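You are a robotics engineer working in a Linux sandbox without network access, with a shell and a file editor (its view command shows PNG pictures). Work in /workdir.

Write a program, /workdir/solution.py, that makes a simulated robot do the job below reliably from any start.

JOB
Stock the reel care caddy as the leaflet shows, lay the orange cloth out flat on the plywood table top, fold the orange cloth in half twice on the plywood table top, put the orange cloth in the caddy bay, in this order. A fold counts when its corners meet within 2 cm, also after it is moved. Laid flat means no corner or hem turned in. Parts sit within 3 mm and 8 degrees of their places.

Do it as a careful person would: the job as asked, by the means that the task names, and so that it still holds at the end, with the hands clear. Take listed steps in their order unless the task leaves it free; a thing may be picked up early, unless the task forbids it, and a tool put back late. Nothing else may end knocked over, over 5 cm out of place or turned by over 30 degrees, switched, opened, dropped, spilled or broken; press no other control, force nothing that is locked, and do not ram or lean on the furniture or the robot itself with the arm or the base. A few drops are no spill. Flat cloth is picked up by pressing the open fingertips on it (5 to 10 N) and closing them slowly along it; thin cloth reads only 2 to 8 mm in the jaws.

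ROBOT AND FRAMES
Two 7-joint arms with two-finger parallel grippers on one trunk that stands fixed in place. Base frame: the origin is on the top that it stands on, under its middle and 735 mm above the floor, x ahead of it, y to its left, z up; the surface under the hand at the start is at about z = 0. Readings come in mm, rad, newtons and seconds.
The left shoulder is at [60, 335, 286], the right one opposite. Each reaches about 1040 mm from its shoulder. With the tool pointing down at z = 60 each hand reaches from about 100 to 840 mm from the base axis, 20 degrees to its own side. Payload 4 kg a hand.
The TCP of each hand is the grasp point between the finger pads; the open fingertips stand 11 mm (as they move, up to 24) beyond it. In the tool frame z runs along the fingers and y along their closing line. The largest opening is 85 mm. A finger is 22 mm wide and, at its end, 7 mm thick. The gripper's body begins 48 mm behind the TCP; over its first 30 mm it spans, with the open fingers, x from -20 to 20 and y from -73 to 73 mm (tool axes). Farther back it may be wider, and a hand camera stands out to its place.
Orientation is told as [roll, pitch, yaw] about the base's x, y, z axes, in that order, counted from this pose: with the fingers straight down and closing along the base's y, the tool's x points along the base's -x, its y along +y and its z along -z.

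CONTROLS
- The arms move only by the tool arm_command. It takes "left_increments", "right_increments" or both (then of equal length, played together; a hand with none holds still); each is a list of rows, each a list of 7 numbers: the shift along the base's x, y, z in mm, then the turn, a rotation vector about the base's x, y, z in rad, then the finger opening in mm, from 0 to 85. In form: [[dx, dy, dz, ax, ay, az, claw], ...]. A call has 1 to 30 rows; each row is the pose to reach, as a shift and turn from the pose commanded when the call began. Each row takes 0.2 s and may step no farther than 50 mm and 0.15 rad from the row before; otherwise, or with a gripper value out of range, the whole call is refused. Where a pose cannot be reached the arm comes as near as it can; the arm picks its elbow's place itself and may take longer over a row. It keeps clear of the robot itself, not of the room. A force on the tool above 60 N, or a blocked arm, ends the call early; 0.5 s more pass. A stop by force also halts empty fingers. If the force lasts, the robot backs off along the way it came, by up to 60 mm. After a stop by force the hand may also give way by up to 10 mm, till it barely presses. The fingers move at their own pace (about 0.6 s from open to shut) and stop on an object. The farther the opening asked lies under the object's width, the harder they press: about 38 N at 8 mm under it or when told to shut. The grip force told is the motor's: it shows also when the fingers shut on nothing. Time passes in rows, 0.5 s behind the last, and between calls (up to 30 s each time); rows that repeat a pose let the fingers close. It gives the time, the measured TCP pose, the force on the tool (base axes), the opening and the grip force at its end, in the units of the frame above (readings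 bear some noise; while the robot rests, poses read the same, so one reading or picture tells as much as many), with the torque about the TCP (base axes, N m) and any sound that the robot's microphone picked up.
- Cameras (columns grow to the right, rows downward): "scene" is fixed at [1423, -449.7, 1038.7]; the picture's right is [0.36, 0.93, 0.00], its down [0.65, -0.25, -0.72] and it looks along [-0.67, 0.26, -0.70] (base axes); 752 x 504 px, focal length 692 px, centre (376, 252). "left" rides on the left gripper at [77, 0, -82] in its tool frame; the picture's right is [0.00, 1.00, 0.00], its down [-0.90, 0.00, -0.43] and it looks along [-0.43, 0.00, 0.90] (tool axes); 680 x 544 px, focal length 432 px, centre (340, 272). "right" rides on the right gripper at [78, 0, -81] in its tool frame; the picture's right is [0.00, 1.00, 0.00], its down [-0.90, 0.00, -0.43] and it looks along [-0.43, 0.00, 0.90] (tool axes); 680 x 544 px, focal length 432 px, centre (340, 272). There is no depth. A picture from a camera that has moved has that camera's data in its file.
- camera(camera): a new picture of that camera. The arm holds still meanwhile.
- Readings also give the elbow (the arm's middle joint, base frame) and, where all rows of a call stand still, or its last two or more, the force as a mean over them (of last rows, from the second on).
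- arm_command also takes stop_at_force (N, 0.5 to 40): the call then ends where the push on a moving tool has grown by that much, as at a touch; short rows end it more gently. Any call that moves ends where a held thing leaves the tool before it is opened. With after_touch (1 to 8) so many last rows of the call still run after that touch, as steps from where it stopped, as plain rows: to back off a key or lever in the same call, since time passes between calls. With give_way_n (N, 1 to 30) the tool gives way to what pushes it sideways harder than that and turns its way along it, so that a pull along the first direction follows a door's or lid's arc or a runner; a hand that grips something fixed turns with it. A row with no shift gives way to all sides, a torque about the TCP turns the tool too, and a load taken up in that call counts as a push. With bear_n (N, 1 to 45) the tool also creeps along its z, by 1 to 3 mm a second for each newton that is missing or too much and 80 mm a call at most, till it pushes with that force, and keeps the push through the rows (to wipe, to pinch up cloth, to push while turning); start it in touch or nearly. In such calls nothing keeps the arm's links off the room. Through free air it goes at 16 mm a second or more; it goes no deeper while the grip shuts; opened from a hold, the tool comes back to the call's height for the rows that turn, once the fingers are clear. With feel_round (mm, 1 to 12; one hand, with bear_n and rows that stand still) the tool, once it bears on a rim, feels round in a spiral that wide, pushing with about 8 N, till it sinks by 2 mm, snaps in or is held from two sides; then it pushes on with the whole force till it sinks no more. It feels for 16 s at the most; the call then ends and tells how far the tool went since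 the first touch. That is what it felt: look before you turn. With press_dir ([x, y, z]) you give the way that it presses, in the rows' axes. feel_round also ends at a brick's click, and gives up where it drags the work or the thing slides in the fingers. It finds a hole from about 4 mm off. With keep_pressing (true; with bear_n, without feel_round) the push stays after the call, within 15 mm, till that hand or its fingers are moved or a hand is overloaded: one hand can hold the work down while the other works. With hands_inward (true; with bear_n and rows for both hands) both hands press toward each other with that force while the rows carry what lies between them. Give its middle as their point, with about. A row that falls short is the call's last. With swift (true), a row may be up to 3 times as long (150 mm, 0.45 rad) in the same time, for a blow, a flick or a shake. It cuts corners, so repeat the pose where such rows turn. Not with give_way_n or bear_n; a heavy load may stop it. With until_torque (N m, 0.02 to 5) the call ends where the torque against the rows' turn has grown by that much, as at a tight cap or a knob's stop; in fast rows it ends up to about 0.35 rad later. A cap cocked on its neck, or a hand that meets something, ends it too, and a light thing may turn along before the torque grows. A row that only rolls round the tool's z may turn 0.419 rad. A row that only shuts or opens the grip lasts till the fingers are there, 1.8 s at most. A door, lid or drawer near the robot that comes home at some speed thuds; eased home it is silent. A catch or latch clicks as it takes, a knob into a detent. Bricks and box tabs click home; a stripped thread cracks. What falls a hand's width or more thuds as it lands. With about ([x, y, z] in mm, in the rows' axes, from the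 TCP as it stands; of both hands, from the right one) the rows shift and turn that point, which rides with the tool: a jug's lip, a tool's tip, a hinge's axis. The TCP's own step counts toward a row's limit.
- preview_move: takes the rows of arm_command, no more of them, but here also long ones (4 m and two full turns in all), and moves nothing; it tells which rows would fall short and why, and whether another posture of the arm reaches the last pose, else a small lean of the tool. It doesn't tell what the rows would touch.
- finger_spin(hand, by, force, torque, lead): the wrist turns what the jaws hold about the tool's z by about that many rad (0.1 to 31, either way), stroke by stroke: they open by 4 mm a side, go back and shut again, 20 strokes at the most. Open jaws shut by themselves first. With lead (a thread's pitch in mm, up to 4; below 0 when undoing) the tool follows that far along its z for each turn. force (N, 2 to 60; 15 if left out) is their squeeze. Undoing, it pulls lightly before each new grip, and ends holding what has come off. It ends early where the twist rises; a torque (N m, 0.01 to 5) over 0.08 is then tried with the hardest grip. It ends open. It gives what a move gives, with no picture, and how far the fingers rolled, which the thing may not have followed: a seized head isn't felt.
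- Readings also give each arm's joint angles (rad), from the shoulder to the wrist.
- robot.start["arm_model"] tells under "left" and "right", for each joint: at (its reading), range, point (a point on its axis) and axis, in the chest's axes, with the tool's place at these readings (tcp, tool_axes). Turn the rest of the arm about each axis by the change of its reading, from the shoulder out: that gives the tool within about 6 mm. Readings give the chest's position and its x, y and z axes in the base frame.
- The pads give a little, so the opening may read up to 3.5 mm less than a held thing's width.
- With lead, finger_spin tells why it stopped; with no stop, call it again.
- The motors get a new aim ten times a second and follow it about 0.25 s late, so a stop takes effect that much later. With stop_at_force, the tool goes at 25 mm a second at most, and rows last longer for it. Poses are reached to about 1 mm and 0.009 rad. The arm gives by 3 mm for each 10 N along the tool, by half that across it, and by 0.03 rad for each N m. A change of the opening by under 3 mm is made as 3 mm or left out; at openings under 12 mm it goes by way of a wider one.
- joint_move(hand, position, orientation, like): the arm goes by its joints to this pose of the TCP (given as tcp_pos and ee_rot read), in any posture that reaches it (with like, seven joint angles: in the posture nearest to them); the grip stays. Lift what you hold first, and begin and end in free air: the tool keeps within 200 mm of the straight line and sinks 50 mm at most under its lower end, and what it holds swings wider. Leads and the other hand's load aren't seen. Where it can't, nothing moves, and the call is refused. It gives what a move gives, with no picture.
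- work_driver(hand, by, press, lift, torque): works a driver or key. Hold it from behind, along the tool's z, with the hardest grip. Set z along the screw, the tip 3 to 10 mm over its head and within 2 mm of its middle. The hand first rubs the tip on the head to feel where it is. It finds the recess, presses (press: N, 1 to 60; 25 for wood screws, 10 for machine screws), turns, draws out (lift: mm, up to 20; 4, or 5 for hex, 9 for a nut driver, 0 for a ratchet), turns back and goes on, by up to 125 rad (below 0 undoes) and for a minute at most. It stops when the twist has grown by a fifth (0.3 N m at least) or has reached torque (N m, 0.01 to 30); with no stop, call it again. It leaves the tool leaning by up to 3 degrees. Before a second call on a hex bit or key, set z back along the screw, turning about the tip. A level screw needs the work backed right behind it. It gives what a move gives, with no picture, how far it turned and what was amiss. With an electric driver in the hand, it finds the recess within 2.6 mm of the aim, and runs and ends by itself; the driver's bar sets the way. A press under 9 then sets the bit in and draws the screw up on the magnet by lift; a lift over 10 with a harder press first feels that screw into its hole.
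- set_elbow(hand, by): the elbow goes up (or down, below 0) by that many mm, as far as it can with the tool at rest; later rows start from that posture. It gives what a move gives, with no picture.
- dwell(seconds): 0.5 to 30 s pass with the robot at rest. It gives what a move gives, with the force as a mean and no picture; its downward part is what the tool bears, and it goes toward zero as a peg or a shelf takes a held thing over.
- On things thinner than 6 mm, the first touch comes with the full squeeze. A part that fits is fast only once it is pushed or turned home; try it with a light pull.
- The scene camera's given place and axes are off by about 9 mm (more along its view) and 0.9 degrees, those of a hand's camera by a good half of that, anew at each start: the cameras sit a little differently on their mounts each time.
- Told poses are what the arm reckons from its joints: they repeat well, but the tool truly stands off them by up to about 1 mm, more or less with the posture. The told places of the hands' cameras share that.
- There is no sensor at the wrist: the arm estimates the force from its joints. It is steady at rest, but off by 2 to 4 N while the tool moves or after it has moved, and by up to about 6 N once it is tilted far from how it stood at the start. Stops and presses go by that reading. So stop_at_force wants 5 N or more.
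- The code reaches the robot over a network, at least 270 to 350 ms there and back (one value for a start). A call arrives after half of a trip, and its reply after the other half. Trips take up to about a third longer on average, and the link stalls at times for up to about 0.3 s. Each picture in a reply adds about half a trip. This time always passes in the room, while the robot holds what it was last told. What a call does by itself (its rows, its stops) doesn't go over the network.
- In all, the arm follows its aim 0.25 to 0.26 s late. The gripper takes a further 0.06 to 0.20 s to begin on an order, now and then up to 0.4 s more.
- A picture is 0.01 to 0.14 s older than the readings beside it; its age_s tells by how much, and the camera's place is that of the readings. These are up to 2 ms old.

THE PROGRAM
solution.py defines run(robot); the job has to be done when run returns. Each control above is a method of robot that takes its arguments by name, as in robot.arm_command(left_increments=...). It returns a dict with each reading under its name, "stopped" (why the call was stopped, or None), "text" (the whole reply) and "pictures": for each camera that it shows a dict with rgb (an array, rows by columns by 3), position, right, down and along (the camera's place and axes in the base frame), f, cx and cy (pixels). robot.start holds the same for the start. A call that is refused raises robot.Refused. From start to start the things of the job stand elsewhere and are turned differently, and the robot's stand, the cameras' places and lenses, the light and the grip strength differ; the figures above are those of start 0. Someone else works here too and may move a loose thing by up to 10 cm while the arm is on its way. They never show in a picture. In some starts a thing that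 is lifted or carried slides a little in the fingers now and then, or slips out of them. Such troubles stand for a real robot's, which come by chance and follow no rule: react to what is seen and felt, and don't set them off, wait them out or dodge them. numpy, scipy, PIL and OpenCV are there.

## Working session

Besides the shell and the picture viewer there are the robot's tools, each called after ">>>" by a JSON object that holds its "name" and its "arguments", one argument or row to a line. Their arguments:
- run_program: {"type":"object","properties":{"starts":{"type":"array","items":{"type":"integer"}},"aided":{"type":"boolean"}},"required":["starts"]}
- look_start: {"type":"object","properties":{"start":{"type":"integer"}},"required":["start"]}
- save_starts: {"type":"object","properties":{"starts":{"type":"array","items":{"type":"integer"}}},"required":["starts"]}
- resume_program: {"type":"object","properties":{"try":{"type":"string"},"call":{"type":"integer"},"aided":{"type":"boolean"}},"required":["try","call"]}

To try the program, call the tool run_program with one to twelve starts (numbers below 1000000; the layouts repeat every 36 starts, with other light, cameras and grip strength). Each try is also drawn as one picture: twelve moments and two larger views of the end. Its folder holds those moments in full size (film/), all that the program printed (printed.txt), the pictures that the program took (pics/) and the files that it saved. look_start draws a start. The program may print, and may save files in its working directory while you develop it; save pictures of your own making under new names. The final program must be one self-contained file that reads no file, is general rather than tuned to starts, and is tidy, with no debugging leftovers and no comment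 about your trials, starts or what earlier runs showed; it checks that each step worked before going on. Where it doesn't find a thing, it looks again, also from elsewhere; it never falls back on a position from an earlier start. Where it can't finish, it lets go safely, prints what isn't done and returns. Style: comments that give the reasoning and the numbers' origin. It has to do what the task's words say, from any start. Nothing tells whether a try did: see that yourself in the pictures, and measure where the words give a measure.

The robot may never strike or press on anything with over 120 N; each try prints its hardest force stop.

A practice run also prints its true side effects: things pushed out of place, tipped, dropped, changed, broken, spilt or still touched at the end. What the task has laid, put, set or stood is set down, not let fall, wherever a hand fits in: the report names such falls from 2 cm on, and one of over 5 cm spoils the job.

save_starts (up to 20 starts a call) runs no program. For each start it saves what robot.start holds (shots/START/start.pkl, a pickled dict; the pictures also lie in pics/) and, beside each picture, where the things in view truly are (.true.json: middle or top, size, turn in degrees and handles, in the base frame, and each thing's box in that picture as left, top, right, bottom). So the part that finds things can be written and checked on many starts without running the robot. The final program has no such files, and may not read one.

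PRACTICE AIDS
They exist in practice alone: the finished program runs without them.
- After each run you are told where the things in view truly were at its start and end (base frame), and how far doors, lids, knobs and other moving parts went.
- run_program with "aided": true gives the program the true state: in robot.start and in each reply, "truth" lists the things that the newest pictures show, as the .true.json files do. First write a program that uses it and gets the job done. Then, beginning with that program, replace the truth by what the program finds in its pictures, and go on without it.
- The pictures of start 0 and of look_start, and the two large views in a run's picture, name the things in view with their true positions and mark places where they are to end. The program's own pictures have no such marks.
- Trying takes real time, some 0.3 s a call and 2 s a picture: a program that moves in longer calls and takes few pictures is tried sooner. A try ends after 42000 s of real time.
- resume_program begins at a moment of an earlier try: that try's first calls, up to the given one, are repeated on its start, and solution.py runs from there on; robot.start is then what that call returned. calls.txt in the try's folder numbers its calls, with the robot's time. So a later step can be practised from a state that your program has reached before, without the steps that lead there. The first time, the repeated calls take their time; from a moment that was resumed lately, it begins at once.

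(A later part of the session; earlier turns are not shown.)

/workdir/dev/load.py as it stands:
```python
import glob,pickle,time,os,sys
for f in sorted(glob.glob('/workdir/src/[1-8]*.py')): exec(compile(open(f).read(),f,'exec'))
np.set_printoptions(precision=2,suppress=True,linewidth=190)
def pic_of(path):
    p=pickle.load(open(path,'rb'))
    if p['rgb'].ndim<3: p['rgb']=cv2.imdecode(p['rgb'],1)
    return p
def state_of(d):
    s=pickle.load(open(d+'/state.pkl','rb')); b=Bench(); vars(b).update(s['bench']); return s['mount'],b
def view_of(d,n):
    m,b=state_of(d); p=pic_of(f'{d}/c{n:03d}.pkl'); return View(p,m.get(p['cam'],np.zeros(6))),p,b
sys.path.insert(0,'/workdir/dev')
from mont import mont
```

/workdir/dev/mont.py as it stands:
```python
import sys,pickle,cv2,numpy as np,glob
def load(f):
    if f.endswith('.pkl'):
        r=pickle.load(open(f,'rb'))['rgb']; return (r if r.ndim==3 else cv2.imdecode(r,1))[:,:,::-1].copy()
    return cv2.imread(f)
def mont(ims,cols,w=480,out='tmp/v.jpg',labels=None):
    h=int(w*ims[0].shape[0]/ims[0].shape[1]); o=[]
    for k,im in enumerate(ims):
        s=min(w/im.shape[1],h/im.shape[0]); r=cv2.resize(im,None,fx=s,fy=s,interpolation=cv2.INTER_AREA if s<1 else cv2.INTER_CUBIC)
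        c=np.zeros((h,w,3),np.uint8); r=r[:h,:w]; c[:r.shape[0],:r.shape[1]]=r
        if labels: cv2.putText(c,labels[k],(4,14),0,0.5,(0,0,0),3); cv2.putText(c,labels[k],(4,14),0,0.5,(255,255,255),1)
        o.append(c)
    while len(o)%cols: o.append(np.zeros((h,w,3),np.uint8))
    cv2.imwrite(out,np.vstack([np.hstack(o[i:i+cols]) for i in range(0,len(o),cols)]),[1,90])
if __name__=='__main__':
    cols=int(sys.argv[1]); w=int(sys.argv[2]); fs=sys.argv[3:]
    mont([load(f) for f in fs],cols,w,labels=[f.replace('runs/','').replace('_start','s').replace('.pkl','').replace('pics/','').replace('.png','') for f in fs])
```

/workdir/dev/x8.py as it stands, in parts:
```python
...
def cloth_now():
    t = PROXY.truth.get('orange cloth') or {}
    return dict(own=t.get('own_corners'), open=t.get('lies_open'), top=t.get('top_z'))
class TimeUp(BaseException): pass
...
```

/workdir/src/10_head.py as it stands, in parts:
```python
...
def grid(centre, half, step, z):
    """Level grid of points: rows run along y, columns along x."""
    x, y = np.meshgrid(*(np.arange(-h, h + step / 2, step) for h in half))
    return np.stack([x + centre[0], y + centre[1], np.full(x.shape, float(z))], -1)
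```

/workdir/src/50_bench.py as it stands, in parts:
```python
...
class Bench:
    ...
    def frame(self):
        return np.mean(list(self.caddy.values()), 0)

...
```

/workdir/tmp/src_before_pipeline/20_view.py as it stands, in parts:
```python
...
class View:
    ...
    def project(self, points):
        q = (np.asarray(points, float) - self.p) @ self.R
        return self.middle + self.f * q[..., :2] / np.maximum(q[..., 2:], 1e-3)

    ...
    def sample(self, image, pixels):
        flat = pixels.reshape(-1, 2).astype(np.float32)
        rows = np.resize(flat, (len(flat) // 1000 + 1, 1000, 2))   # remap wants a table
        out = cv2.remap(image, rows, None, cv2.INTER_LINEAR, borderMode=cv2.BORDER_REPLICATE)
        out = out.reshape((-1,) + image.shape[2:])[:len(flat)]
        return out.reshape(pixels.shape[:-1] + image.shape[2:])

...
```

View /workdir/tmp/v.jpg

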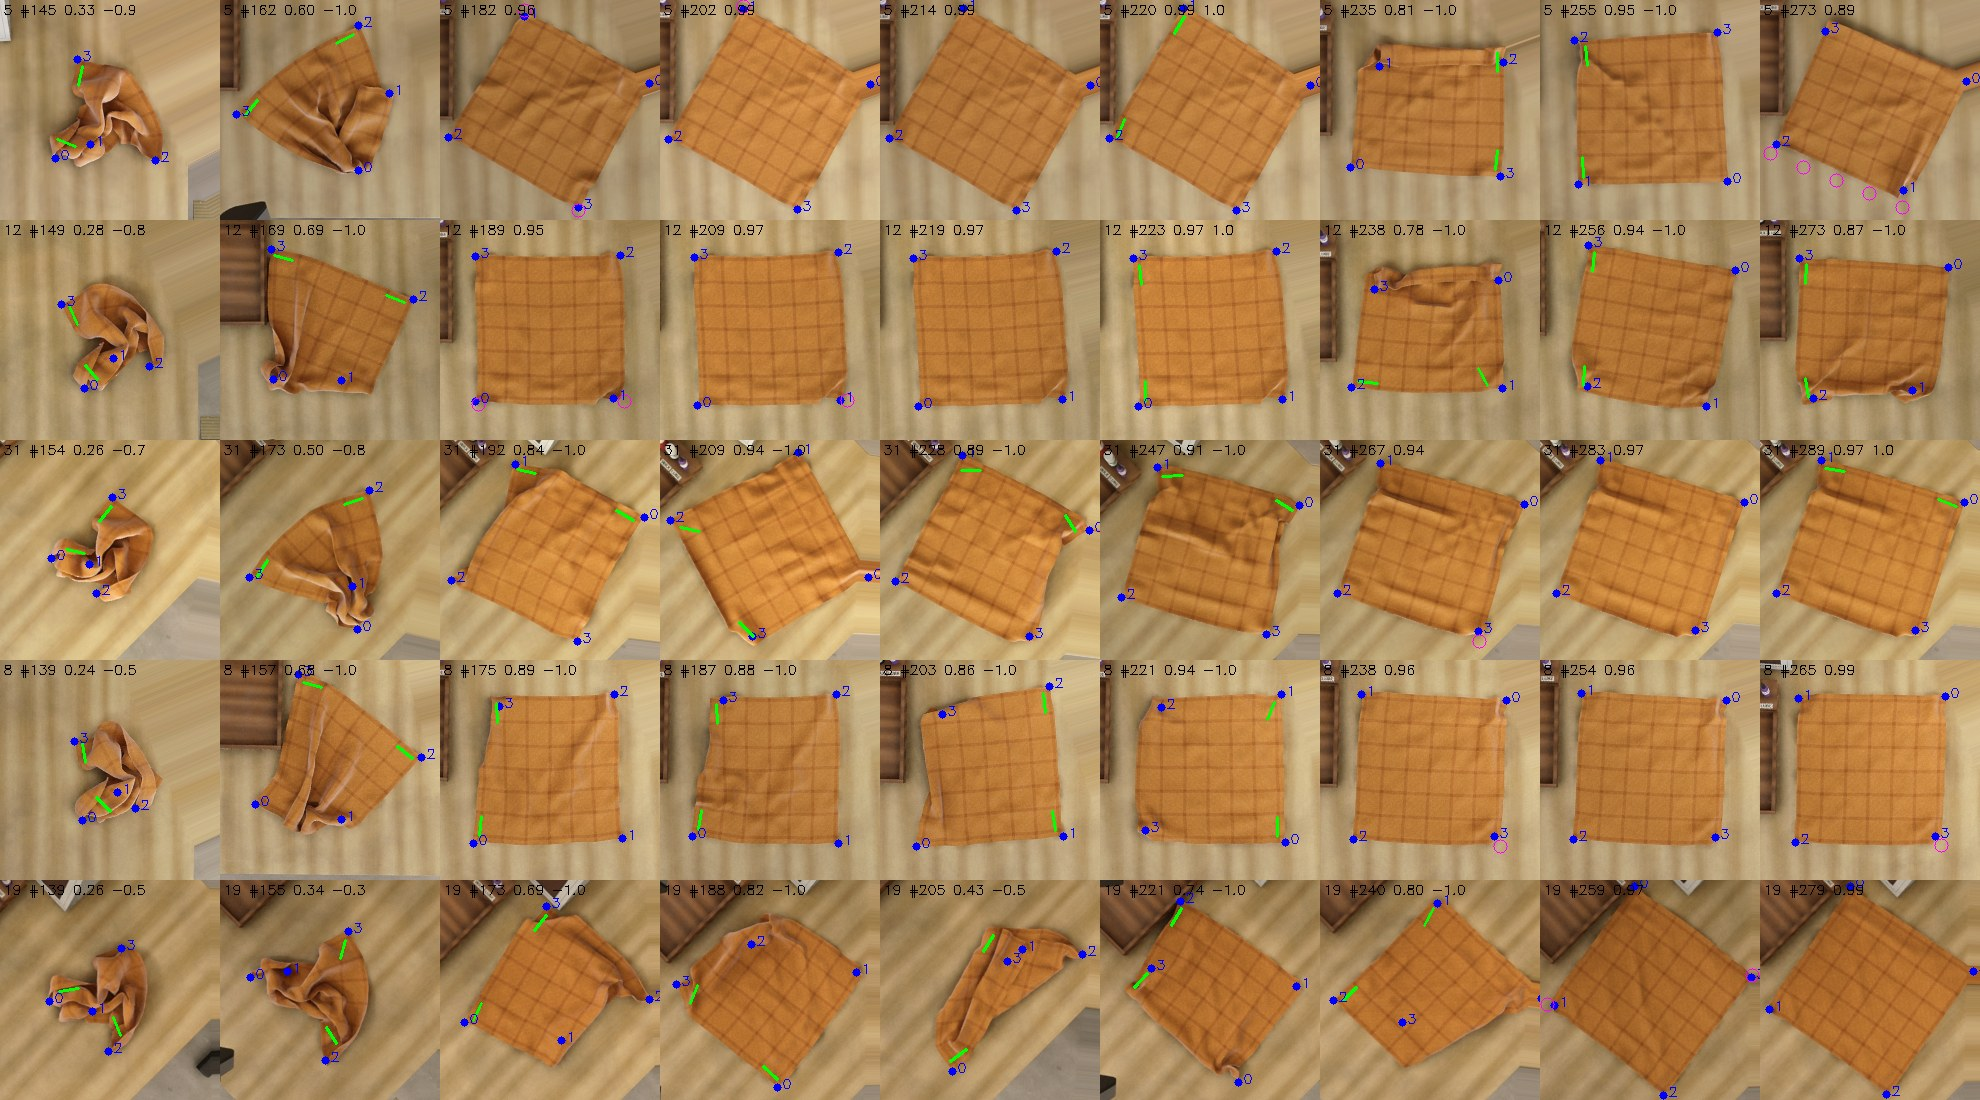

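```bash
cd /workdir; for s in 11 16 14; do python3 - $s <<'E'
exec(open('/workdir/dev/load.py').read())
d='runs/046_start'+sys.argv[1]; m,b=state_of(d); print(d,b.frame(),b.caddy,b.leaflet,b.edge)
E
done; grep -c follow_caddy runs/046_start11/log.txt; grep "follow_caddy\|fit_rack" runs/046_start11/log.txt | tail -12; python3 dev/evs.py 046_start11 -v | grep -v sweep | head -24 | cut -c1-230; sed -n '/#143 picture/,/#168 picture/p' runs/046_start11/log.txt | grep "^  #" | cut -c1-260
```

```text
runs/046_start11 [445.02  -2.95   0.  ] {'left': array([445.18,  -2.79,   0.  ]), 'right': array([444.86,  -3.12,   0.  ])} (np.float64(-400.0), np.float64(215.0), np.float64(165.0)) (array([ 910.68, -402.69,    0.  ]), array([-0.,  1.,  0.]))
runs/046_start16 [443.28  -1.76  -0.  ] {'left': array([443.2 ,  -1.36,   0.  ]), 'right': array([443.36,  -2.16,  -0.  ])} (np.float64(-400.0), np.float64(205.0), np.float64(155.0)) None
runs/046_start14 [446.55  -5.09   0.03] {'left': array([446.21,  -5.42,   0.03]), 'right': array([446.89,  -4.76,   0.03])} (np.float64(-400.0), np.float64(230.0), np.float64(170.0)) (array([ 922.47, -401.46,    0.  ]), array([-0.,  1.,  0.]))
2
fit_rack 0.45 [-0.48 -0.15 -0.56]
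fit_rack 0.26 [ 0.29 -0.19  0.63]
fit_rack 0.59 [-0.43  0.25 -0.72]
fit_rack 0.33 [-0.5   0.11 -0.28]
fit_rack 0.67 [ 0.46 -0.28  0.39]
fit_rack 0.37 [-0.17 -0.04 -0.07]
fit_rack 0.36 [ 0.16  0.2  -0.06]
fit_rack 0.60 [-0.34 -0.11 -0.02]
fit_rack 0.26 [0.02 0.03 0.06]
fit_rack 0.50 [-0.23 -0.16 -0.24]
fit_rack 0.13 [-2.47  3.47 -2.74]
fit_rack 0.36 [ 3.02 -3.54  2.98]
== 046_start11
73#31 surveyed
!!#106 STOP: stopped in row 2 (right hand): it sank and bears again, or is held from two sides; the commanded pose is now t
307#139 stocked
#143 0.31 a0.31 [205, 86, 135, 259] z[2, 1, 37, 1]
spread -1.0 [(([805., 106.]), 6), (([850., -32.]), 22)] Lane(middle=([630., -10.,  0.]), heading=(-1.5707963267948966), trail=([ 1., 0., -0.])) over -0.8
pinch True [2.5, 4.0] [[804.25, 105.91, 25.41, 0.43, 0.33, 0.15, 40.0], [846.92, -34.47, 25.52, 0.69, 0.38, 0.31, 40.0]]
stretch 172
#158 0.54 a0.56 [216, 111, 194, 294] z[14, 2, 1, 1]
spread -1.53 [(([640., 74.]), 17), (([854., -14.]), -20)] Lane(middle=([790., 30.,  0.]), heading=(0.0), trail=([-0., -1., -0.])) over -0.9
pinch False [48.4, 48.0] [[639.96, 75.45, 24.93, -1.66, 0.02, 0.24, 40.0], [848.85, -19.65, 25.27, 0.84, 0.41, 0.45, 40.0]]
#168 0.57 a0.58 [216, 110, 196, 295] z[13, 1, 1, 1]
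spread -0.8 [(([622., 72.]), 29), (([856., -10.]), -21)] Lane(middle=([770., 30.,  0.]), heading=(0.0), trail=([-0., -1., -0.])) over -0.9
pinch True [1.9, 2.5] [[621.39, 74.41, 24.93, -1.4, -0.04, 0.24, 40.0], [851.24, -15.39, 25.27, 0.87, 0.39, 0.47, 40.0]]
stretch 238
!!#176 TXT: right hand out of reach, approached as far as the arm can: row 24 (row 24: joint 4 at its end (1 is at the shoulder); short by 6.0 mm and 0.
#185 0.89 a0.92 [219, 308, 301, 295] z[3, 5, 1, 1]
#217 0.90 a0.92 [219, 304, 309, 305] z[3, 5, 2, 2]
531#217 tidied False [219, 304, 305, 309] z[3, 5, 2, 2]
#221 0.90 a0.92 [219, 304, 309, 305] z[3, 5, 2, 2]
spread -1.24 [(([885., 77.]), 15), (([ 861., -162.]), 2)] Lane(middle=([630., -10.,  0.]), heading=(-1.5707963267948966), trail=([ 1., 0., -0.])) over 1.0
pinch True [2.5, 2.8] [[877.51, 75.86, 25.27, 0.15, 0.6, 0.09, 40.0], [859.78, -162.02, 25.41, -0.07, 0.37, -0.03, 40.0]]
stretch 227
#234 0.83 a0.86 [317, 234, 251, 209] z[1, 5, 6, 1]
  #143 picture left
  #144 324s/994r   | l [804.2 106.5  94.8] F[ 0 -2  0] w40.0 g0 q3,5,6,7 [ 0.   0.3  1.1 -0.9] ez448 | r [847.1 -34.9  95. ] F[0 2 1] w39.7 g0 q3,5,6,7 [-0.6  0.4  0.9  0.3] ez410
  #145 326s/1001r   | l [804.5 106.2  47.2] F[-1  0  2] w40.0 g0 q3,5,6,7 [ 0.   0.3  1.1 -0.9] ez424 | r [847.1 -34.2  47.6] F[-1  2  0] w39.7 g0 q3,5,6,7 [-0.6  0.5  0.9  0.3] ez387
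  #146 327s/1012r   | l [804.  104.9  30.1] F[0 0 1] w40.0 g0 q3,5,6,7 [ 0.   0.3  1.  -1. ] ez419 | r [846.8 -34.5  31.3] F[0 1 2] w39.7 g0 q3,5,6,7 [-0.6  0.5  0.8  0.3] ez378
  #147 331s/1047r  {'bear_n': 8, 'press_dir': [0, 0, -1]} | l [814.2  87.3  27.5] F[0 0 8] w2.5 g11 q3,5,6,7 [ 0.   0.3  1.1 -1. ] ez391 | r [836.1 -19.6  29.6] F[1 1 8] w4.0 g45 q3,5,6,7 [-0.6  0.5  0.8  0.2] ez390
  #148 332s/1064r   | l [812.1  87.1  32.2] F[ 0 -1  2] w2.5 g11 q3,5,6,7 [ 0.   0.3  1.1 -0.9] ez393 | r [835.  -20.9  35.7] F[1 1 2] w4.0 g44 q3,5,6,7 [-0.6  0.5  0.8  0.2] ez395
  #149 337s/1123r   | l [805.8  96.3 360.5] F[ 1 -1  1] w2.5 g11 q3,5,6,7 [-0.1  0.1  1.2 -0.9] ez568 | r [833.7 -13.6 361.2] F[0 1 1] w4.0 g45 q3,5,6,7 [-0.5  0.5  1.1  0.2] ez542
  #150 340s/1161r  {'stop_at_force': 6} | l [793.3 133.  362.9] F[ 2 -3  2] w2.8 g12 q3,5,6,7 [-0.1  0.1  1.2 -0.8] ez578 | r [845.  -49.1 361.7] F[-2  4  0] w4.0 g44 q3,5,6,7 [-0.5  0.5  1.1  0.3] ez542 STOP: stopped in row 3 (right hand): the force on the to
  #151 344s/1216r   | l [987.9  85.7 338.4] F[ 0 -5  3] w2.8 g12 q3,5,6,7 [-0.1  0.2  0.3 -0.6] ez494 | r [ 988.2 -101.1  340.7] F[-1  5  0] w4.0 g45 q3,5,6,7 [-0.4  0.6  0.5 -0. ] ez486
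  #152 346s/1236r dwell {'seconds': 0.5}
  #153 352s/1317r   | l [630.1  75.7  37.7] F[-1 -1  1] w2.5 g11 q3,5,6,7 [-0.2  0.2  1.  -0.7] ez508 | r [630.1 -96.3  38.8] F[0 2 0] w4.0 g44 q3,5,6,7 [-0.4  0.4  1.1 -0.2] ez502
  #154 354s/1334r   | l [629.7  75.9  31.4] F[0 0 2] w2.5 g11 q3,5,6,7 [-0.2  0.2  1.  -0.7] ez505 | r [631.2 -95.6  36.4] F[-2  2  8] w4.0 g45 q3,5,6,7 [-0.4  0.4  1.  -0.2] ez500
  #155 358s/1377r  {'bear_n': 5, 'press_dir': [0, 0, -1]} | l [625.5  98.9  23.3] F[ 1 -1  5] w48.4 g1 q3,5,6,7 [-0.2  0.2  1.  -0.7] ez511 | r [ 641.1 -115.2   23.7] F[0 1 4] w49.3 g1 q3,5,6,7 [-0.4  0.4  1.  -0.2] ez492
  #156 360s/1394r   | l [625.3  99.2 121.5] F[0 0 0] w48.4 g0 q3,5,6,7 [-0.2  0.1  1.2 -0.7] ez554 | r [ 640.1 -115.1  120.7] F[ 0 -1  1] w48.4 g0 q3,5,6,7 [-0.5  0.4  1.2 -0.1] ez535
  #157 364s/1402r   | l [379.7 399.9 449.7] F[0 1 0] w85.2 g0 q3,5,6,7 [-0.1  0.   1.7  0.2] ez706 | r [656.7 -62.7 417. ] F[ 0 -1  0] w85.2 g0 q3,5,6,7 [-0.5  0.4  1.5 -0.1] ez621
  #158 picture right
  #159 371s/1418r   | l [639.9  75.5  93.7] F[-2  0  0] w39.7 g0 q3,5,6,7 [-0.4  0.6  1.4  0.9] ez483 | r [848.2 -19.7  94.3] F[2 1 0] w39.7 g0 q3,5,6,7 [-0.7  0.4  0.8  0.5] ez414
  #160 372s/1422r   | l [640.2  76.1  47.5] F[-1  1  0] w39.7 g0 q3,5,6,7 [-0.4  0.6  1.3  0.9] ez466 | r [849.4 -20.   47.3] F[0 1 2] w39.7 g0 q3,5,6,7 [-0.7  0.4  0.7  0.5] ez388
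  #161 374s/1428r   | l [641.3  74.3  33.7] F[0 1 6] w40.0 g0 q3,5,6,7 [-0.4  0.6  1.3  0.9] ez461 | r [848.6 -19.4  30.8] F[2 1 2] w39.7 g0 q3,5,6,7 [-0.6  0.4  0.7  0.5] ez381
  #162 378s/1462r  {'bear_n': 8, 'press_dir': [0, 0, -1]} | l [659.4  73.   27.7] F[-2  1  8] w0.0 g20 q3,5,6,7 [-0.4  0.6  1.3  0.9] ez439 | r [837.9  -6.7  26.7] F[3 0 7] w2.5 g45 q3,5,6,7 [-0.6  0.4  0.6  0.5] ez387
  #163 380s/1473r   | l [658.5  73.3  34.8] F[ 0 -1  1] w0.0 g20 q3,5,6,7 [-0.4  0.6  1.4  0.9] ez441 | r [834.4  -6.8  29.8] F[1 2 1] w1.9 g45 q3,5,6,7 [-0.6  0.4  0.6  0.5] ez392
  #164 381s/1483r   | l [659.2  73.1  27.9] F[0 0 3] w0.0 g19 q3,5,6,7 [-0.4  0.6  1.3  0.9] ez438 | r [835.7  -6.5  27.5] F[1 4 6] w2.5 g45 q3,5,6,7 [-0.6  0.4  0.6  0.5] ez389
  #165 385s/1513r  {'bear_n': 5, 'press_dir': [0, 0, -1]} | l [636.5  75.2  25. ] F[1 1 5] w48.4 g0 q3,5,6,7 [-0.4  0.6  1.3  0.9] ez459 | r [851.4 -20.2  23.9] F[-3  2  5] w48.4 g0 q3,5,6,7 [-0.6  0.4  0.7  0.5] ez372
  #166 387s/1527r   | l [635.9  75.4 123.3] F[0 1 1] w48.4 g0 q3,5,6,7 [-0.4  0.5  1.4  0.9] ez502 | r [851.  -21.7 118.8] F[ 2  3 -1] w48.0 g0 q3,5,6,7 [-0.6  0.3  0.8  0.5] ez423
  #167 392s/1538r   | l [380.4 399.9 449.6] F[ 0 -1  1] w85.2 g0 q3,5,6,7 [-0.1  0.   1.7  0.2] ez706 | r [611.1 -79.9 419.1] F[1 2 0] w84.9 g0 q3,5,6,7 [-0.5  0.3  1.5 -0.1] ez648
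  #168 picture right
```

```bash
cd /workdir; for s in 1 13 19 8; do python3 dev/evs.py 046_start$s -v | awk '/tidied True/{f=1} f' | grep -v "^sweep\|^spread\|^stretch" | sed 's/, 40.0\]/]/g' | cut -c1-175; done | head -150
```

```text
445#181 tidied True [311, 311, 312, 315] z[1, 1, 1, 1]
slid ([[734.0, -358.0], [466.0, -202.0], [311.0, -471.0], [579.0, -626.0]], (0.56))
476#186 fold1 False
#190 0.96 a0.99 [314, 295, 312, 311] z[1, 1, 1, 1]
498#198 tidied True [295, 311, 312, 314] z[1, 1, 1, 1]
slid ([[311.0, -471.0], [579.0, -626.0], [734.0, -358.0], [466.0, -202.0]], (0.21))
510#203 fold1 False
#207 0.99 a1.01 [309, 309, 318, 308] z[1, 1, 1, 1]
pinch True [2.8, 2.8] [[470.33, -237.77, 22.92, -0.57, 0.0, 0.0], [337.93, -448.24, 22.92, -0.46, 0.0, 0.0]]
#224 1.00 a1.02 [313, 315, 313, 313] z[1, 2, 3, 1]
586#232 tidied True [313, 313, 313, 315] z[1, 2, 3, 1]
slid ([[579.0, -626.0], [734.0, -358.0], [466.0, -202.0], [311.0, -471.0]], (0.53))
600#237 fold1 False
#241 0.98 a1.00 [307, 315, 310, 311] z[1, 2, 3, 1]
621#249 tidied True [307, 310, 311, 315] z[1, 2, 3, 1]
slid ([[466.0, -202.0], [311.0, -471.0], [579.0, -626.0], [734.0, -358.0]], (0.12))
634#254 fold1 False
#258 0.96 a0.98 [313, 299, 305, 313] z[1, 2, 3, 1]
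654#266 tidied True [299, 305, 313, 313] z[1, 2, 3, 1]
pinch True [2.5, 2.5] [[492.21, -232.51, 24.1, 1.0, -0.07, -0.1], [707.52, -365.06, 22.92, 1.0, 0.0, 0.0]]
682#276 landed None lane[570.0, -350.0, -2.0943951023931957] true[[425.0, -294.0, 1.0], [698.0, -413.0, 2.0]]
685#279 landed [571.97, -342.61, -2.07] lane[570.0, -350.0, -2.0943951023931957] true[[425.0, -293.0, 1.0], [698.0, -413.0, 2.0]]
#287 0.47 a0.46 [307, 14, 312, 21] z[2, 1, 3, 1]
707#287 folded False ex[-36, -1, 4, -2, -18] GAPS[14, 21]
707#287 fold1 False
#289 0.47 a0.46 [307, 14, 312, 21] z[2, 1, 3, 1]
pinch True [3.7, 2.8] [[427.04, -327.63, 25.41, -0.0, 0.37, -0.0], [628.44, -510.58, 22.92, 1.17, 0.0, 0.0]]
#308 0.65 a0.64 [294, 217, 314, 109] z[9, 1, 3, 2]
pinch True [2.5, 2.8] [[541.49, -314.23, 25.52, -0.3, 0.47, -0.15], [679.84, -529.19, 22.92, 0.51, 0.0, 0.0]]
#325 0.98 a1.00 [306, 303, 315, 301] z[1, 1, 1, 24]
#345 1.00 a1.02 [314, 307, 315, 316] z[1, 1, 1, 4]
876#349 tidied True [307, 314, 315, 316] z[1, 1, 1, 4]
slid ([[311.0, -471.0], [579.0, -626.0], [734.0, -358.0], [466.0, -202.0]], (0.38))
888#354 fold1 False
#358 0.99 a1.01 [310, 310, 313, 312] z[1, 1, 1, 4]
910#366 tidied True [310, 310, 312, 313] z[1, 1, 1, 4]
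pinch True [2.5, 2.8] [[499.92, -233.15, 24.1, 1.0, -0.07, -0.1], [712.78, -364.53, 22.92, 1.0, 0.0, 0.0]]
937#376 landed None lane[570.0, -350.0, -2.0943951023931957] true[[406.0, -290.0, 5.0], [683.0, -427.0, 1.0]]
940#379 landed [551.86, -349.55, -2.11] lane[570.0, -350.0, -2.0943951023931957] true[[406.0, -290.0, 5.0], [683.0, -427.0, 1.0]]
#388 0.46 a0.46 [312, 38, 245, 45] z[3, 2, 3, 2]
965#388 folded True ex[-21, 2, 7, -16, -21] GAPS[38, 45]
965#388 fold1 True
slid ([[240.0, -626.0], [350.0, -735.0], [568.0, -515.0], [458.0, -406.0]], (-1.78))
#396 0.46 a0.43 [314, 38, 248, 45] z[2, 2, 4, -7]
slid ([[240.0, -626.0], [350.0, -735.0], [568.0, -515.0], [458.0, -406.0]], (-0.01))
#403 0.46 a0.43 [309, 38, 252, 42] z[3, 2, 5, -19]
edge (([23.57, 19.51]), 'right', ([ 299.06, -690.67,  6.95,  -0.87,  1.06,  0.85,  50. ]), ([ 504.8 , -479.17,  31.25,  -0.73,  -0.39,  -0.59,  0. ])) (([ 262.3 , -615.85,  0.
faces True
#416 0.26 a0.26 [19, 37, 53, 3] z[1, 2, 8, 7]
1035#416 folded True ex[-3, 5, 7, -2, 1] GAPS[3, 19, 19, 37, 53, 54]
1035#416 fold2 True
slid ([[252.0, -638.0], [361.0, -747.0], [471.0, -637.0], [361.0, -528.0]], (-1.7))
#426 0.27 a0.25 [19, 38, 52, 3] z[0, 2, 10, 11]
slid ([[251.0, -638.0], [361.0, -747.0], [470.0, -637.0], [360.0, -528.0]], (-0.09))
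#433 0.27 a0.25 [20, 38, 59, 3] z[-2, 2, 1, 1]
edge (([10.63, 28.39]), 'right', ([ 308.75, -701.17,  6.95,  -0.9 ,  1.09,  0.82,  50. ]), ([ 354.26, -165.26,  38.51,  0.75,  -0.34,  0.52,  0. ])) (([ 215.3 , -569.81,  0. ]
faces True
#444 0.26 a0.26 [17, 35, 49, 6] z[9, 10, 13, 13]
1115#444 folded True ex[7, 12, 4, -4, 0] GAPS[6, 17, 21, 35, 48, 49]
1115#444 stowed True
1115#444 done
443#186 tidied True [304, 304, 307, 316] z[2, 2, 1, 1]
slid ([[610.0, 115.0], [610.0, -195.0], [920.0, -195.0], [920.0, 115.0]], (-0.14))
467#191 fold1 False
#195 0.98 a0.99 [318, 304, 308, 307] z[2, 2, 2, 1]
490#203 tidied True [304, 307, 308, 318] z[2, 2, 2, 1]
pinch True [2.1, 2.8] [[905.62, 69.26, 24.65, -0.05, 0.73, -0.04], [895.63, -170.12, 25.27, -0.05, 0.61, -0.03]]
518#213 landed [816.61, -74.55, 3.11] lane[790.0, -70.0, -3.141592653589793] true[[812.0, -232.0, 1.0], [820.0, 85.0, 2.0]]
#221 0.50 a0.51 [318, 7, 289, 31] z[1, 3, 3, 2]
538#221 folded True ex[5, 1, 6, -4, 3] GAPS[7, 31]
538#221 fold1 True
slid ([[612.0, -427.0], [767.0, -427.0], [768.0, -117.0], [613.0, -117.0]], (0.07))
#229 0.51 a0.50 [310, 14, 288, 31] z[-13, -1, 3, 2]
slid ([[612.0, -427.0], [767.0, -427.0], [768.0, -117.0], [613.0, -117.0]], (0.0))
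#236 0.49 a0.46 [302, 13, 283, 31] z[-23, -16, 3, 2]
edge (([24.27, 17.92]), 'right', ([ 693.69, -432.56,  6.66,  -0.3 ,  0.5 ,  1.28,  50. ]), ([ 693.75, -121.07,  30.16,  0.13,  0.4 ,  -0.66,  0. ])) (([ 860.25, -404.42,  0. ]
#243 0.49 a0.46 [302, 13, 282, 31] z[-23, -14, 3, 2]
slid ([[612.0, -433.0], [767.0, -433.0], [768.0, -123.0], [613.0, -123.0]], (-0.0))
#250 0.44 a0.42 [268, 14, 253, 31] z[-50, -46, 3, 2]
slid ([[612.0, -433.0], [767.0, -433.0], [768.0, -123.0], [613.0, -123.0]], (0.0))
#257 0.42 a0.41 [258, 12, 242, 31] z[-61, -57, 3, 2]
edge (([28.8 , 27.46]), 'right', ([ 695.34, -432.58,  6.66,  -0.3 ,  0.5 ,  1.28,  50. ]), ([ 694.74, -163.41,  30.16,  0.14,  0.4 ,  -0.66,  0. ])) (([ 860.25, -404.42,  0. ]
#264 0.42 a0.41 [258, 14, 244, 31] z[-61, -57, 3, 2]
faces False
635#264 fold2 False
#266 0.42 a0.41 [258, 14, 244, 31] z[-61, -57, 3, 2]
pinch True [2.8, 3.7] [[629.9, -186.04, 25.41, -0.03, 0.37, -0.01], [627.94, -372.6, 22.92, -0.04, 0.0, 0.0]]
#281 0.44 a0.44 [257, 46, 303, 18] z[4, 1, 2, 2]
pinch True [2.3, 2.8] [[616.82, -28.21, 22.92, 0.08, 0.0, 0.0], [628.64, -208.31, 22.92, -0.11, 0.0, 0.0]]
#296 0.42 a0.42 [217, 31, 293, 50] z[3, 2, 1, 1]
pinch True [2.8, 2.8] [[611.25, -27.47, 22.92, -0.04, 0.0, 0.0], [738.63, -247.69, 22.92, -0.0, 0.0, 0.0]]
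#311 0.55 a0.56 [266, 227, 288, 99] z[1, 1, 3, 1]
pinch True [2.3, 2.3] [[747.63, 40.17, 24.93, 0.16, 0.24, 0.04], [813.03, -148.55, 24.93, 0.34, 0.23, 0.08]]
#329 0.98 a0.99 [311, 310, 304, 304] z[1, 1, 12, 1]
860#337 tidied True [304, 304, 310, 311] z[1, 1, 12, 1]
slid ([[920.0, 115.0], [610.0, 115.0], [610.0, -195.0], [920.0, -195.0]], (-0.02))
873#342 fold1 False
#346 0.96 a1.00 [312, 308, 301, 307] z[1, 1, 12, 1]
896#354 tidied True [301, 307, 308, 312] z[1, 1, 12, 1]
pinch True [2.3, 2.8] [[898.98, 83.13, 25.27, 0.02, 0.61, 0.01], [904.59, -164.64, 25.27, 0.02, 0.61, 0.01]]
924#364 landed [794.67, -83.82, 3.08] lane[790.0, -70.0, -3.141592653589793] true[[785.0, -236.0, 1.0], [805.0, 69.0, 1.0]]
#372 0.51 a0.51 [2, 315, 4, 316] z[2, 3, 1, 1]
944#372 folded True ex[3, 0, 5, 2, 2] GAPS[2, 4]
944#372 fold1 True
slid ([[612.0, -427.0], [767.0, -427.0], [768.0, -117.0], [613.0, -117.0]], (0.06))
#380 0.53 a0.50 [2, 314, 12, 309] z[2, -3, -14, 1]
slid ([[612.0, -427.0], [767.0, -427.0], [768.0, -117.0], [613.0, -117.0]], (0.01))
#387 0.51 a0.47 [3, 304, 14, 295] z[2, -20, -27, 1]
edge (([20.74, 19.81]), 'right', ([ 693.21, -432.52,  6.66,  -0.3 ,  0.51,  1.28,  50. ]), ([ 694.21, -120.6 ,  30.16,  0.13,  0.39,  -0.67,  0. ])) (([ 831.92, -404.37,  0. ]
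#394 0.50 a0.47 [2, 303, 15, 292] z[2, -20, -28, 1]
slid ([[612.0, -433.0], [767.0, -433.0], [768.0, -123.0], [613.0, -123.0]], (0.0))
#401 0.46 a0.43 [3, 278, 16, 264] z[2, -47, -47, 1]
slid ([[612.0, -433.0], [767.0, -433.0], [768.0, -123.0], [613.0, -123.0]], (0.01))
#408 0.44 a0.41 [2, 261, 14, 247] z[2, -59, -57, 1]
edge (([29.26, 26.61]), 'right', ([ 693.31, -432.48,  6.66,  -0.31,  0.51,  1.28,  50. ]), ([ 695.3 , -163.44,  30.16,  0.13,  0.39,  -0.67,  0. ])) (([ 831.92, -404.37,  0. ]
#415 0.44 a0.41 [2, 261, 14, 247] z[2, -59, -57, 1]
faces False
1039#415 fold2 False
#417 0.44 a0.41 [2, 261, 14, 247] z[2, -59, -57, 1]
1042#417 timeup
719#283 tidied True [304, 307, 312, 314] z[5, 14, 1, 1]
pinch True [2.0, 2.8] [[363.76, -384.47, 25.27, -2.19, -0.35, -0.5], [564.42, -536.37, 22.92, -2.19, 0.0, 0.0]]
749#294 landed [577.24, -392.73, 1.56] lane[590.0, -390.0, 1.5707963267948966] true[[421.0, -390.0, 1.0], [731.0, -391.0, 11.0]]
#302 0.50 a0.50 [315, 16, 304, 6] z[1, 14, 6, 5]
769#302 folded True ex[10, 7, 2, -10, 10] GAPS[6, 16]
769#302 fold1 True
slid ([[211.0, -598.0], [321.0, -708.0], [540.0, -488.0], [430.0, -379.0]], (0.79))
#310 0.49 a0.49 [310, 22, 307, 6] z[-13, 9, 6, 5]
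slid ([[210.0, -599.0], [320.0, -708.0], [539.0, -489.0], [430.0, -380.0]], (0.02))
#317 0.48 a0.48 [295, 32, 307, 6] z[-27, 1, 6, 5]
edge (([ 3.68, 39. ]), 'right', ([ 271.54, -664.01,  6.99,  -0.79,  0.97,  0.96,  50. ]), ([ 489.09, -449.27,  31.39,  -0.79,  -0.5 ,  -0.49,  0. ])) (([ 248.71, -604.39,  0. 
#324 0.48 a0.46 [287, 30, 304, 6] z[-28, -7, 6, 5]
slid None
edge None (([ 248.71, -604.39,  0. ]), ([ 0.71, 0.71, -0. ]))
faces False
819#324 fold2 False
#326 0.48 a0.46 [287, 30, 304, 6] z[-28, -7, 6, 5]
pinch True [3.2, 3.6] [[404.33, -415.88, 25.52, -0.79, 0.34, -0.35], [343.55, -668.02, 22.92, -0.84, 0.0, 0.0]]
#342 0.35 a0.35 [238, 33, 253, 3] z[23, 1, 8, 6]
pinch True [5.2, 2.4] [[363.05, -331.58, 24.1, -1.39, 0.02, -0.12], [539.93, -462.25, 22.92, 4.65, 0.0, 0.0]]
!!#350 TXT: right hand out of reach, approached as far as the arm can: row 13 (row 13: joint 6 at its end (1 is at the shoulder); short by 3.0 mm and 0.
#359 0.28 a0.28 [250, 20, 242, 22] z[14, 12, 1, 1]
925#359 timeup
648#256 tidied True [287, 297, 304, 304] z[1, 5, 1, 1]
slid ([[930.0, 115.0], [620.0, 115.0], [620.0, -195.0], [930.0, -195.0]], (0.04))
674#261 fold1 False
#265 0.99 a1.00 [293, 309, 302, 293] z[1, 4, 1, 1]
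#281 0.99 a1.00 [294, 309, 302, 297] z[1, 4, 1, 1]
719#283 tidied True [294, 297, 302, 309] z[1, 4, 1, 1]
pinch True [2.3, 2.7] [[911.14, 78.68, 24.65, -0.02, 0.73, -0.02], [907.22, -168.7, 25.27, -0.02, 0.61, -0.01]]
```

```bash
cd /workdir; cat > dev/rect.py <<'E'
"""rect.py cols size half run:n ...: rectified views about the true cloth middle, with true corners"""
exec(open('/workdir/dev/load.py').read())
cols,size,H=int(sys.argv[1]),int(sys.argv[2]),int(sys.argv[3]); ims=[]
for r in sys.argv[4:]:
    r,_,ns=r.partition(':'); d='runs/'+r
    for n in ns.split(','):
        v,p,b=view_of(d,int(n)); t=[x for x in p['truth'] if x['name']=='orange cloth'][0]; o=np.array(t['own_corners']); c=t['centre']
        cells=grid(c,(H,H),2*H/size,2)[:size,:size]; im=np.ascontiguousarray(v.sample(v.rgb,v.project(cells))[::-1])
        for k,q in enumerate(o):
            x,y=((q[:2]-cells[0,0,:2])*size/(2*H)).astype(int).tolist(); cv2.circle(im,(x,size-1-y),2,(0,0,255),-1); cv2.putText(im,'%d z%d'%(k,q[2]),(x+5,size-y+(12 if k%2 else -4)),0,0.4,(0,0,255),1)
        cv2.putText(im,'%s #%s %.2f'%(r[9:],n,t['lies_open']),(3,14),0,0.45,(0,0,0),1); ims.append(im)
while len(ims)%cols: ims.append(ims[0]*0)
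cv2.imwrite('tmp/v.jpg',np.vstack([np.hstack(ims[k:k+cols]) for k in range(0,len(ims),cols)])[...,::-1],[1,88])
E
python3 dev/rect.py 4 450 200 046_start1:287,388 046_start13:221,372 046_start19:302 046_start8:301 046_start13:236,387
```

```text
(no output)
```

View /workdir/tmp/v.jpg

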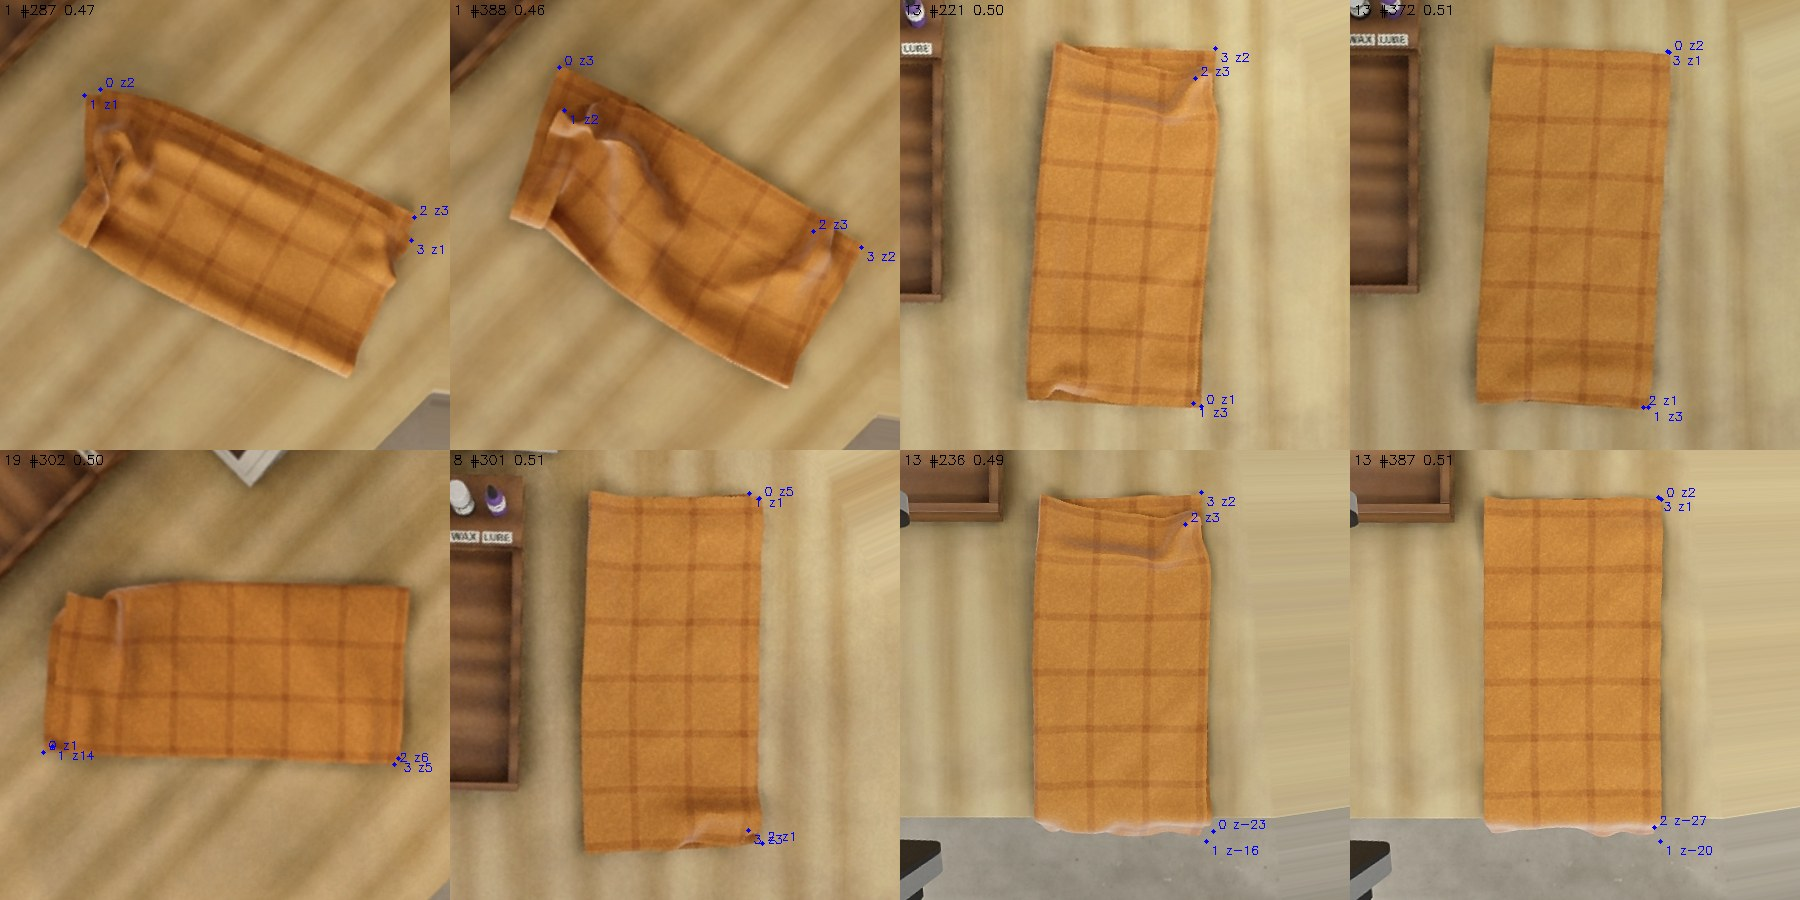

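```bash
cd /workdir; ls -lt dev | head -50; ls runs | tr '\n' ' ' | cut -c1-3000; ls; ls old 2>/dev/null
```

```text
total 400
-rw-r--r-- 1 agent agent  1053 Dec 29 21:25 rect.py
-rw-r--r-- 1 agent agent   793 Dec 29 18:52 l9.py
-rw-r--r-- 1 agent agent  1870 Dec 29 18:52 evs.py
-rw-r--r-- 1 agent agent  3303 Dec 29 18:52 x8.py
-rw-r--r-- 1 agent agent  2109 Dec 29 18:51 dry3.py
-rw-r--r-- 1 agent agent   582 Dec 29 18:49 t45.py
-rw-r--r-- 1 agent agent  1225 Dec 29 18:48 t44.py
-rw-r--r-- 1 agent agent  4165 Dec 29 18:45 dry2.py
-rw-r--r-- 1 agent agent   865 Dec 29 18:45 t43.py
-rw-r--r-- 1 agent agent   591 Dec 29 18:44 t42.py
-rw-r--r-- 1 agent agent   855 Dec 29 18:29 maps.py
-rw-r--r-- 1 agent agent 10660 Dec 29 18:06 laby.py
-rw-r--r-- 1 agent agent   995 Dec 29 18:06 l8.py
-rw-r--r-- 1 agent agent   313 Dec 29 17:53 l7.py
-rw-r--r-- 1 agent agent  1974 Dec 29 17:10 l6.py
-rw-r--r-- 1 agent agent  2333 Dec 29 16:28 l5.py
-rw-r--r-- 1 agent agent  1724 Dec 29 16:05 l4.py
-rw-r--r-- 1 agent agent  1350 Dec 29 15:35 l3.py
-rw-r--r-- 1 agent agent  1581 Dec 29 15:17 l2.py
-rw-r--r-- 1 agent agent   615 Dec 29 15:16 t41.py
-rwxr-xr-x 1 agent agent   204 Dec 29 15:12 tl.sh
-rw-r--r-- 1 agent agent   832 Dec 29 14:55 dry.py
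-rw-r--r-- 1 agent agent  1429 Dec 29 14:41 l1.py
-rw-r--r-- 1 agent agent  1426 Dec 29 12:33 t40.py
-rw-r--r-- 1 agent agent  1324 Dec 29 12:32 t39.py
-rw-r--r-- 1 agent agent  7711 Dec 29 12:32 x7.py
-rw-r--r-- 1 agent agent  1796 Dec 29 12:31 t38.py
-rw-r--r-- 1 agent agent  1254 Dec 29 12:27 t37.py
-rw-r--r-- 1 agent agent  3398 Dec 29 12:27 t36.py
-rw-r--r-- 1 agent agent  1394 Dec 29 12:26 t35.py
-rwxr-xr-x 1 agent agent   281 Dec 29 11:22 build.sh
-rw-r--r-- 1 agent agent  1388 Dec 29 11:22 x6.py
-rw-r--r-- 1 agent agent   919 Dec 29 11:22 labx.py
-rw-r--r-- 1 agent agent   800 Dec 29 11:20 raw.py
-rw-r--r-- 1 agent agent  1507 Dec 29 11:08 x5.py
-rw-r--r-- 1 agent agent   599 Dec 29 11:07 t34.py
-rw-r--r-- 1 agent agent  1116 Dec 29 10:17 t33.py
-rw-r--r-- 1 agent agent   658 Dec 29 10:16 t32.py
-rw-r--r-- 1 agent agent  1120 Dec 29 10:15 t31.py
-rw-r--r-- 1 agent agent   885 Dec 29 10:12 t30.py
-rw-r--r-- 1 agent agent  1816 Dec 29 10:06 t27.py
-rw-r--r-- 1 agent agent   595 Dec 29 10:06 t29.py
-rw-r--r-- 1 agent agent   887 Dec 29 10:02 t28.py
-rw-r--r-- 1 agent agent  1940 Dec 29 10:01 t26.py
-rw-r--r-- 1 agent agent   540 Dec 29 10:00 t25.py
-rw-r--r-- 1 agent agent   859 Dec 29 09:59 mkset.py
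-rw-r--r-- 1 agent agent  1290 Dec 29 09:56 t24.py
-rw-r--r-- 1 agent agent  1995 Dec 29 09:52 seq.py
-rw-r--r-- 1 agent agent  2279 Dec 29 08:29 x4.py
002_start1 004_start0 005_start0 005_start2 005_start29 005_start8 006_start10 006_start13 006_start17 006_start2 006_start22 006_start29 006_start30 006_start7 007_start1 007_start3 007_start31 007_start34 007_start5 008_start0 008_start1 008_start10 008_start13 008_start15 008_start2 008_start24 008_start3 008_start31 008_start33 008_start5 008_start7 009_start0 009_start1 009_start15 009_start2 009_start24 009_start3 009_start31 009_start33 009_start4 009_start5 009_start6 009_start7 010_start0 010_start1 010_start15 010_start2 010_start24 010_start3 010_start31 010_start33 010_start4 010_start5 010_start6 010_start7 011_start24 012_start0 013_start24 014_start24 015_start24 016_start24 017_start24 018_start24 019_start24 020_start24 021_start24 022_start24 023_start24 024_start24 025_start24 026_start24 027_start24 028_start3 029_start0 029_start1 029_start15 029_start2 029_start24 029_start3 029_start31 029_start33 029_start4 029_start5 029_start6 029_start7 030_start24 031_start24 032_start24 033_start0 033_start1 033_start15 033_start2 033_start24 033_start3 033_start31 033_start33 033_start4 033_start5 033_start6 033_start7 034_start6 035_start6 036_start6 037_start6 038_start6 039_start6 040_start6 041_start6 042_start6 043_start6 044_start6 045_start6 046_start1 046_start10 046_start11 046_start12 046_start13 046_start14 046_start16 046_start19 046_start31 046_start5 046_start8 046_start9 
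dev
pics
runs
shots
solution.py
src
start0
tmp
```

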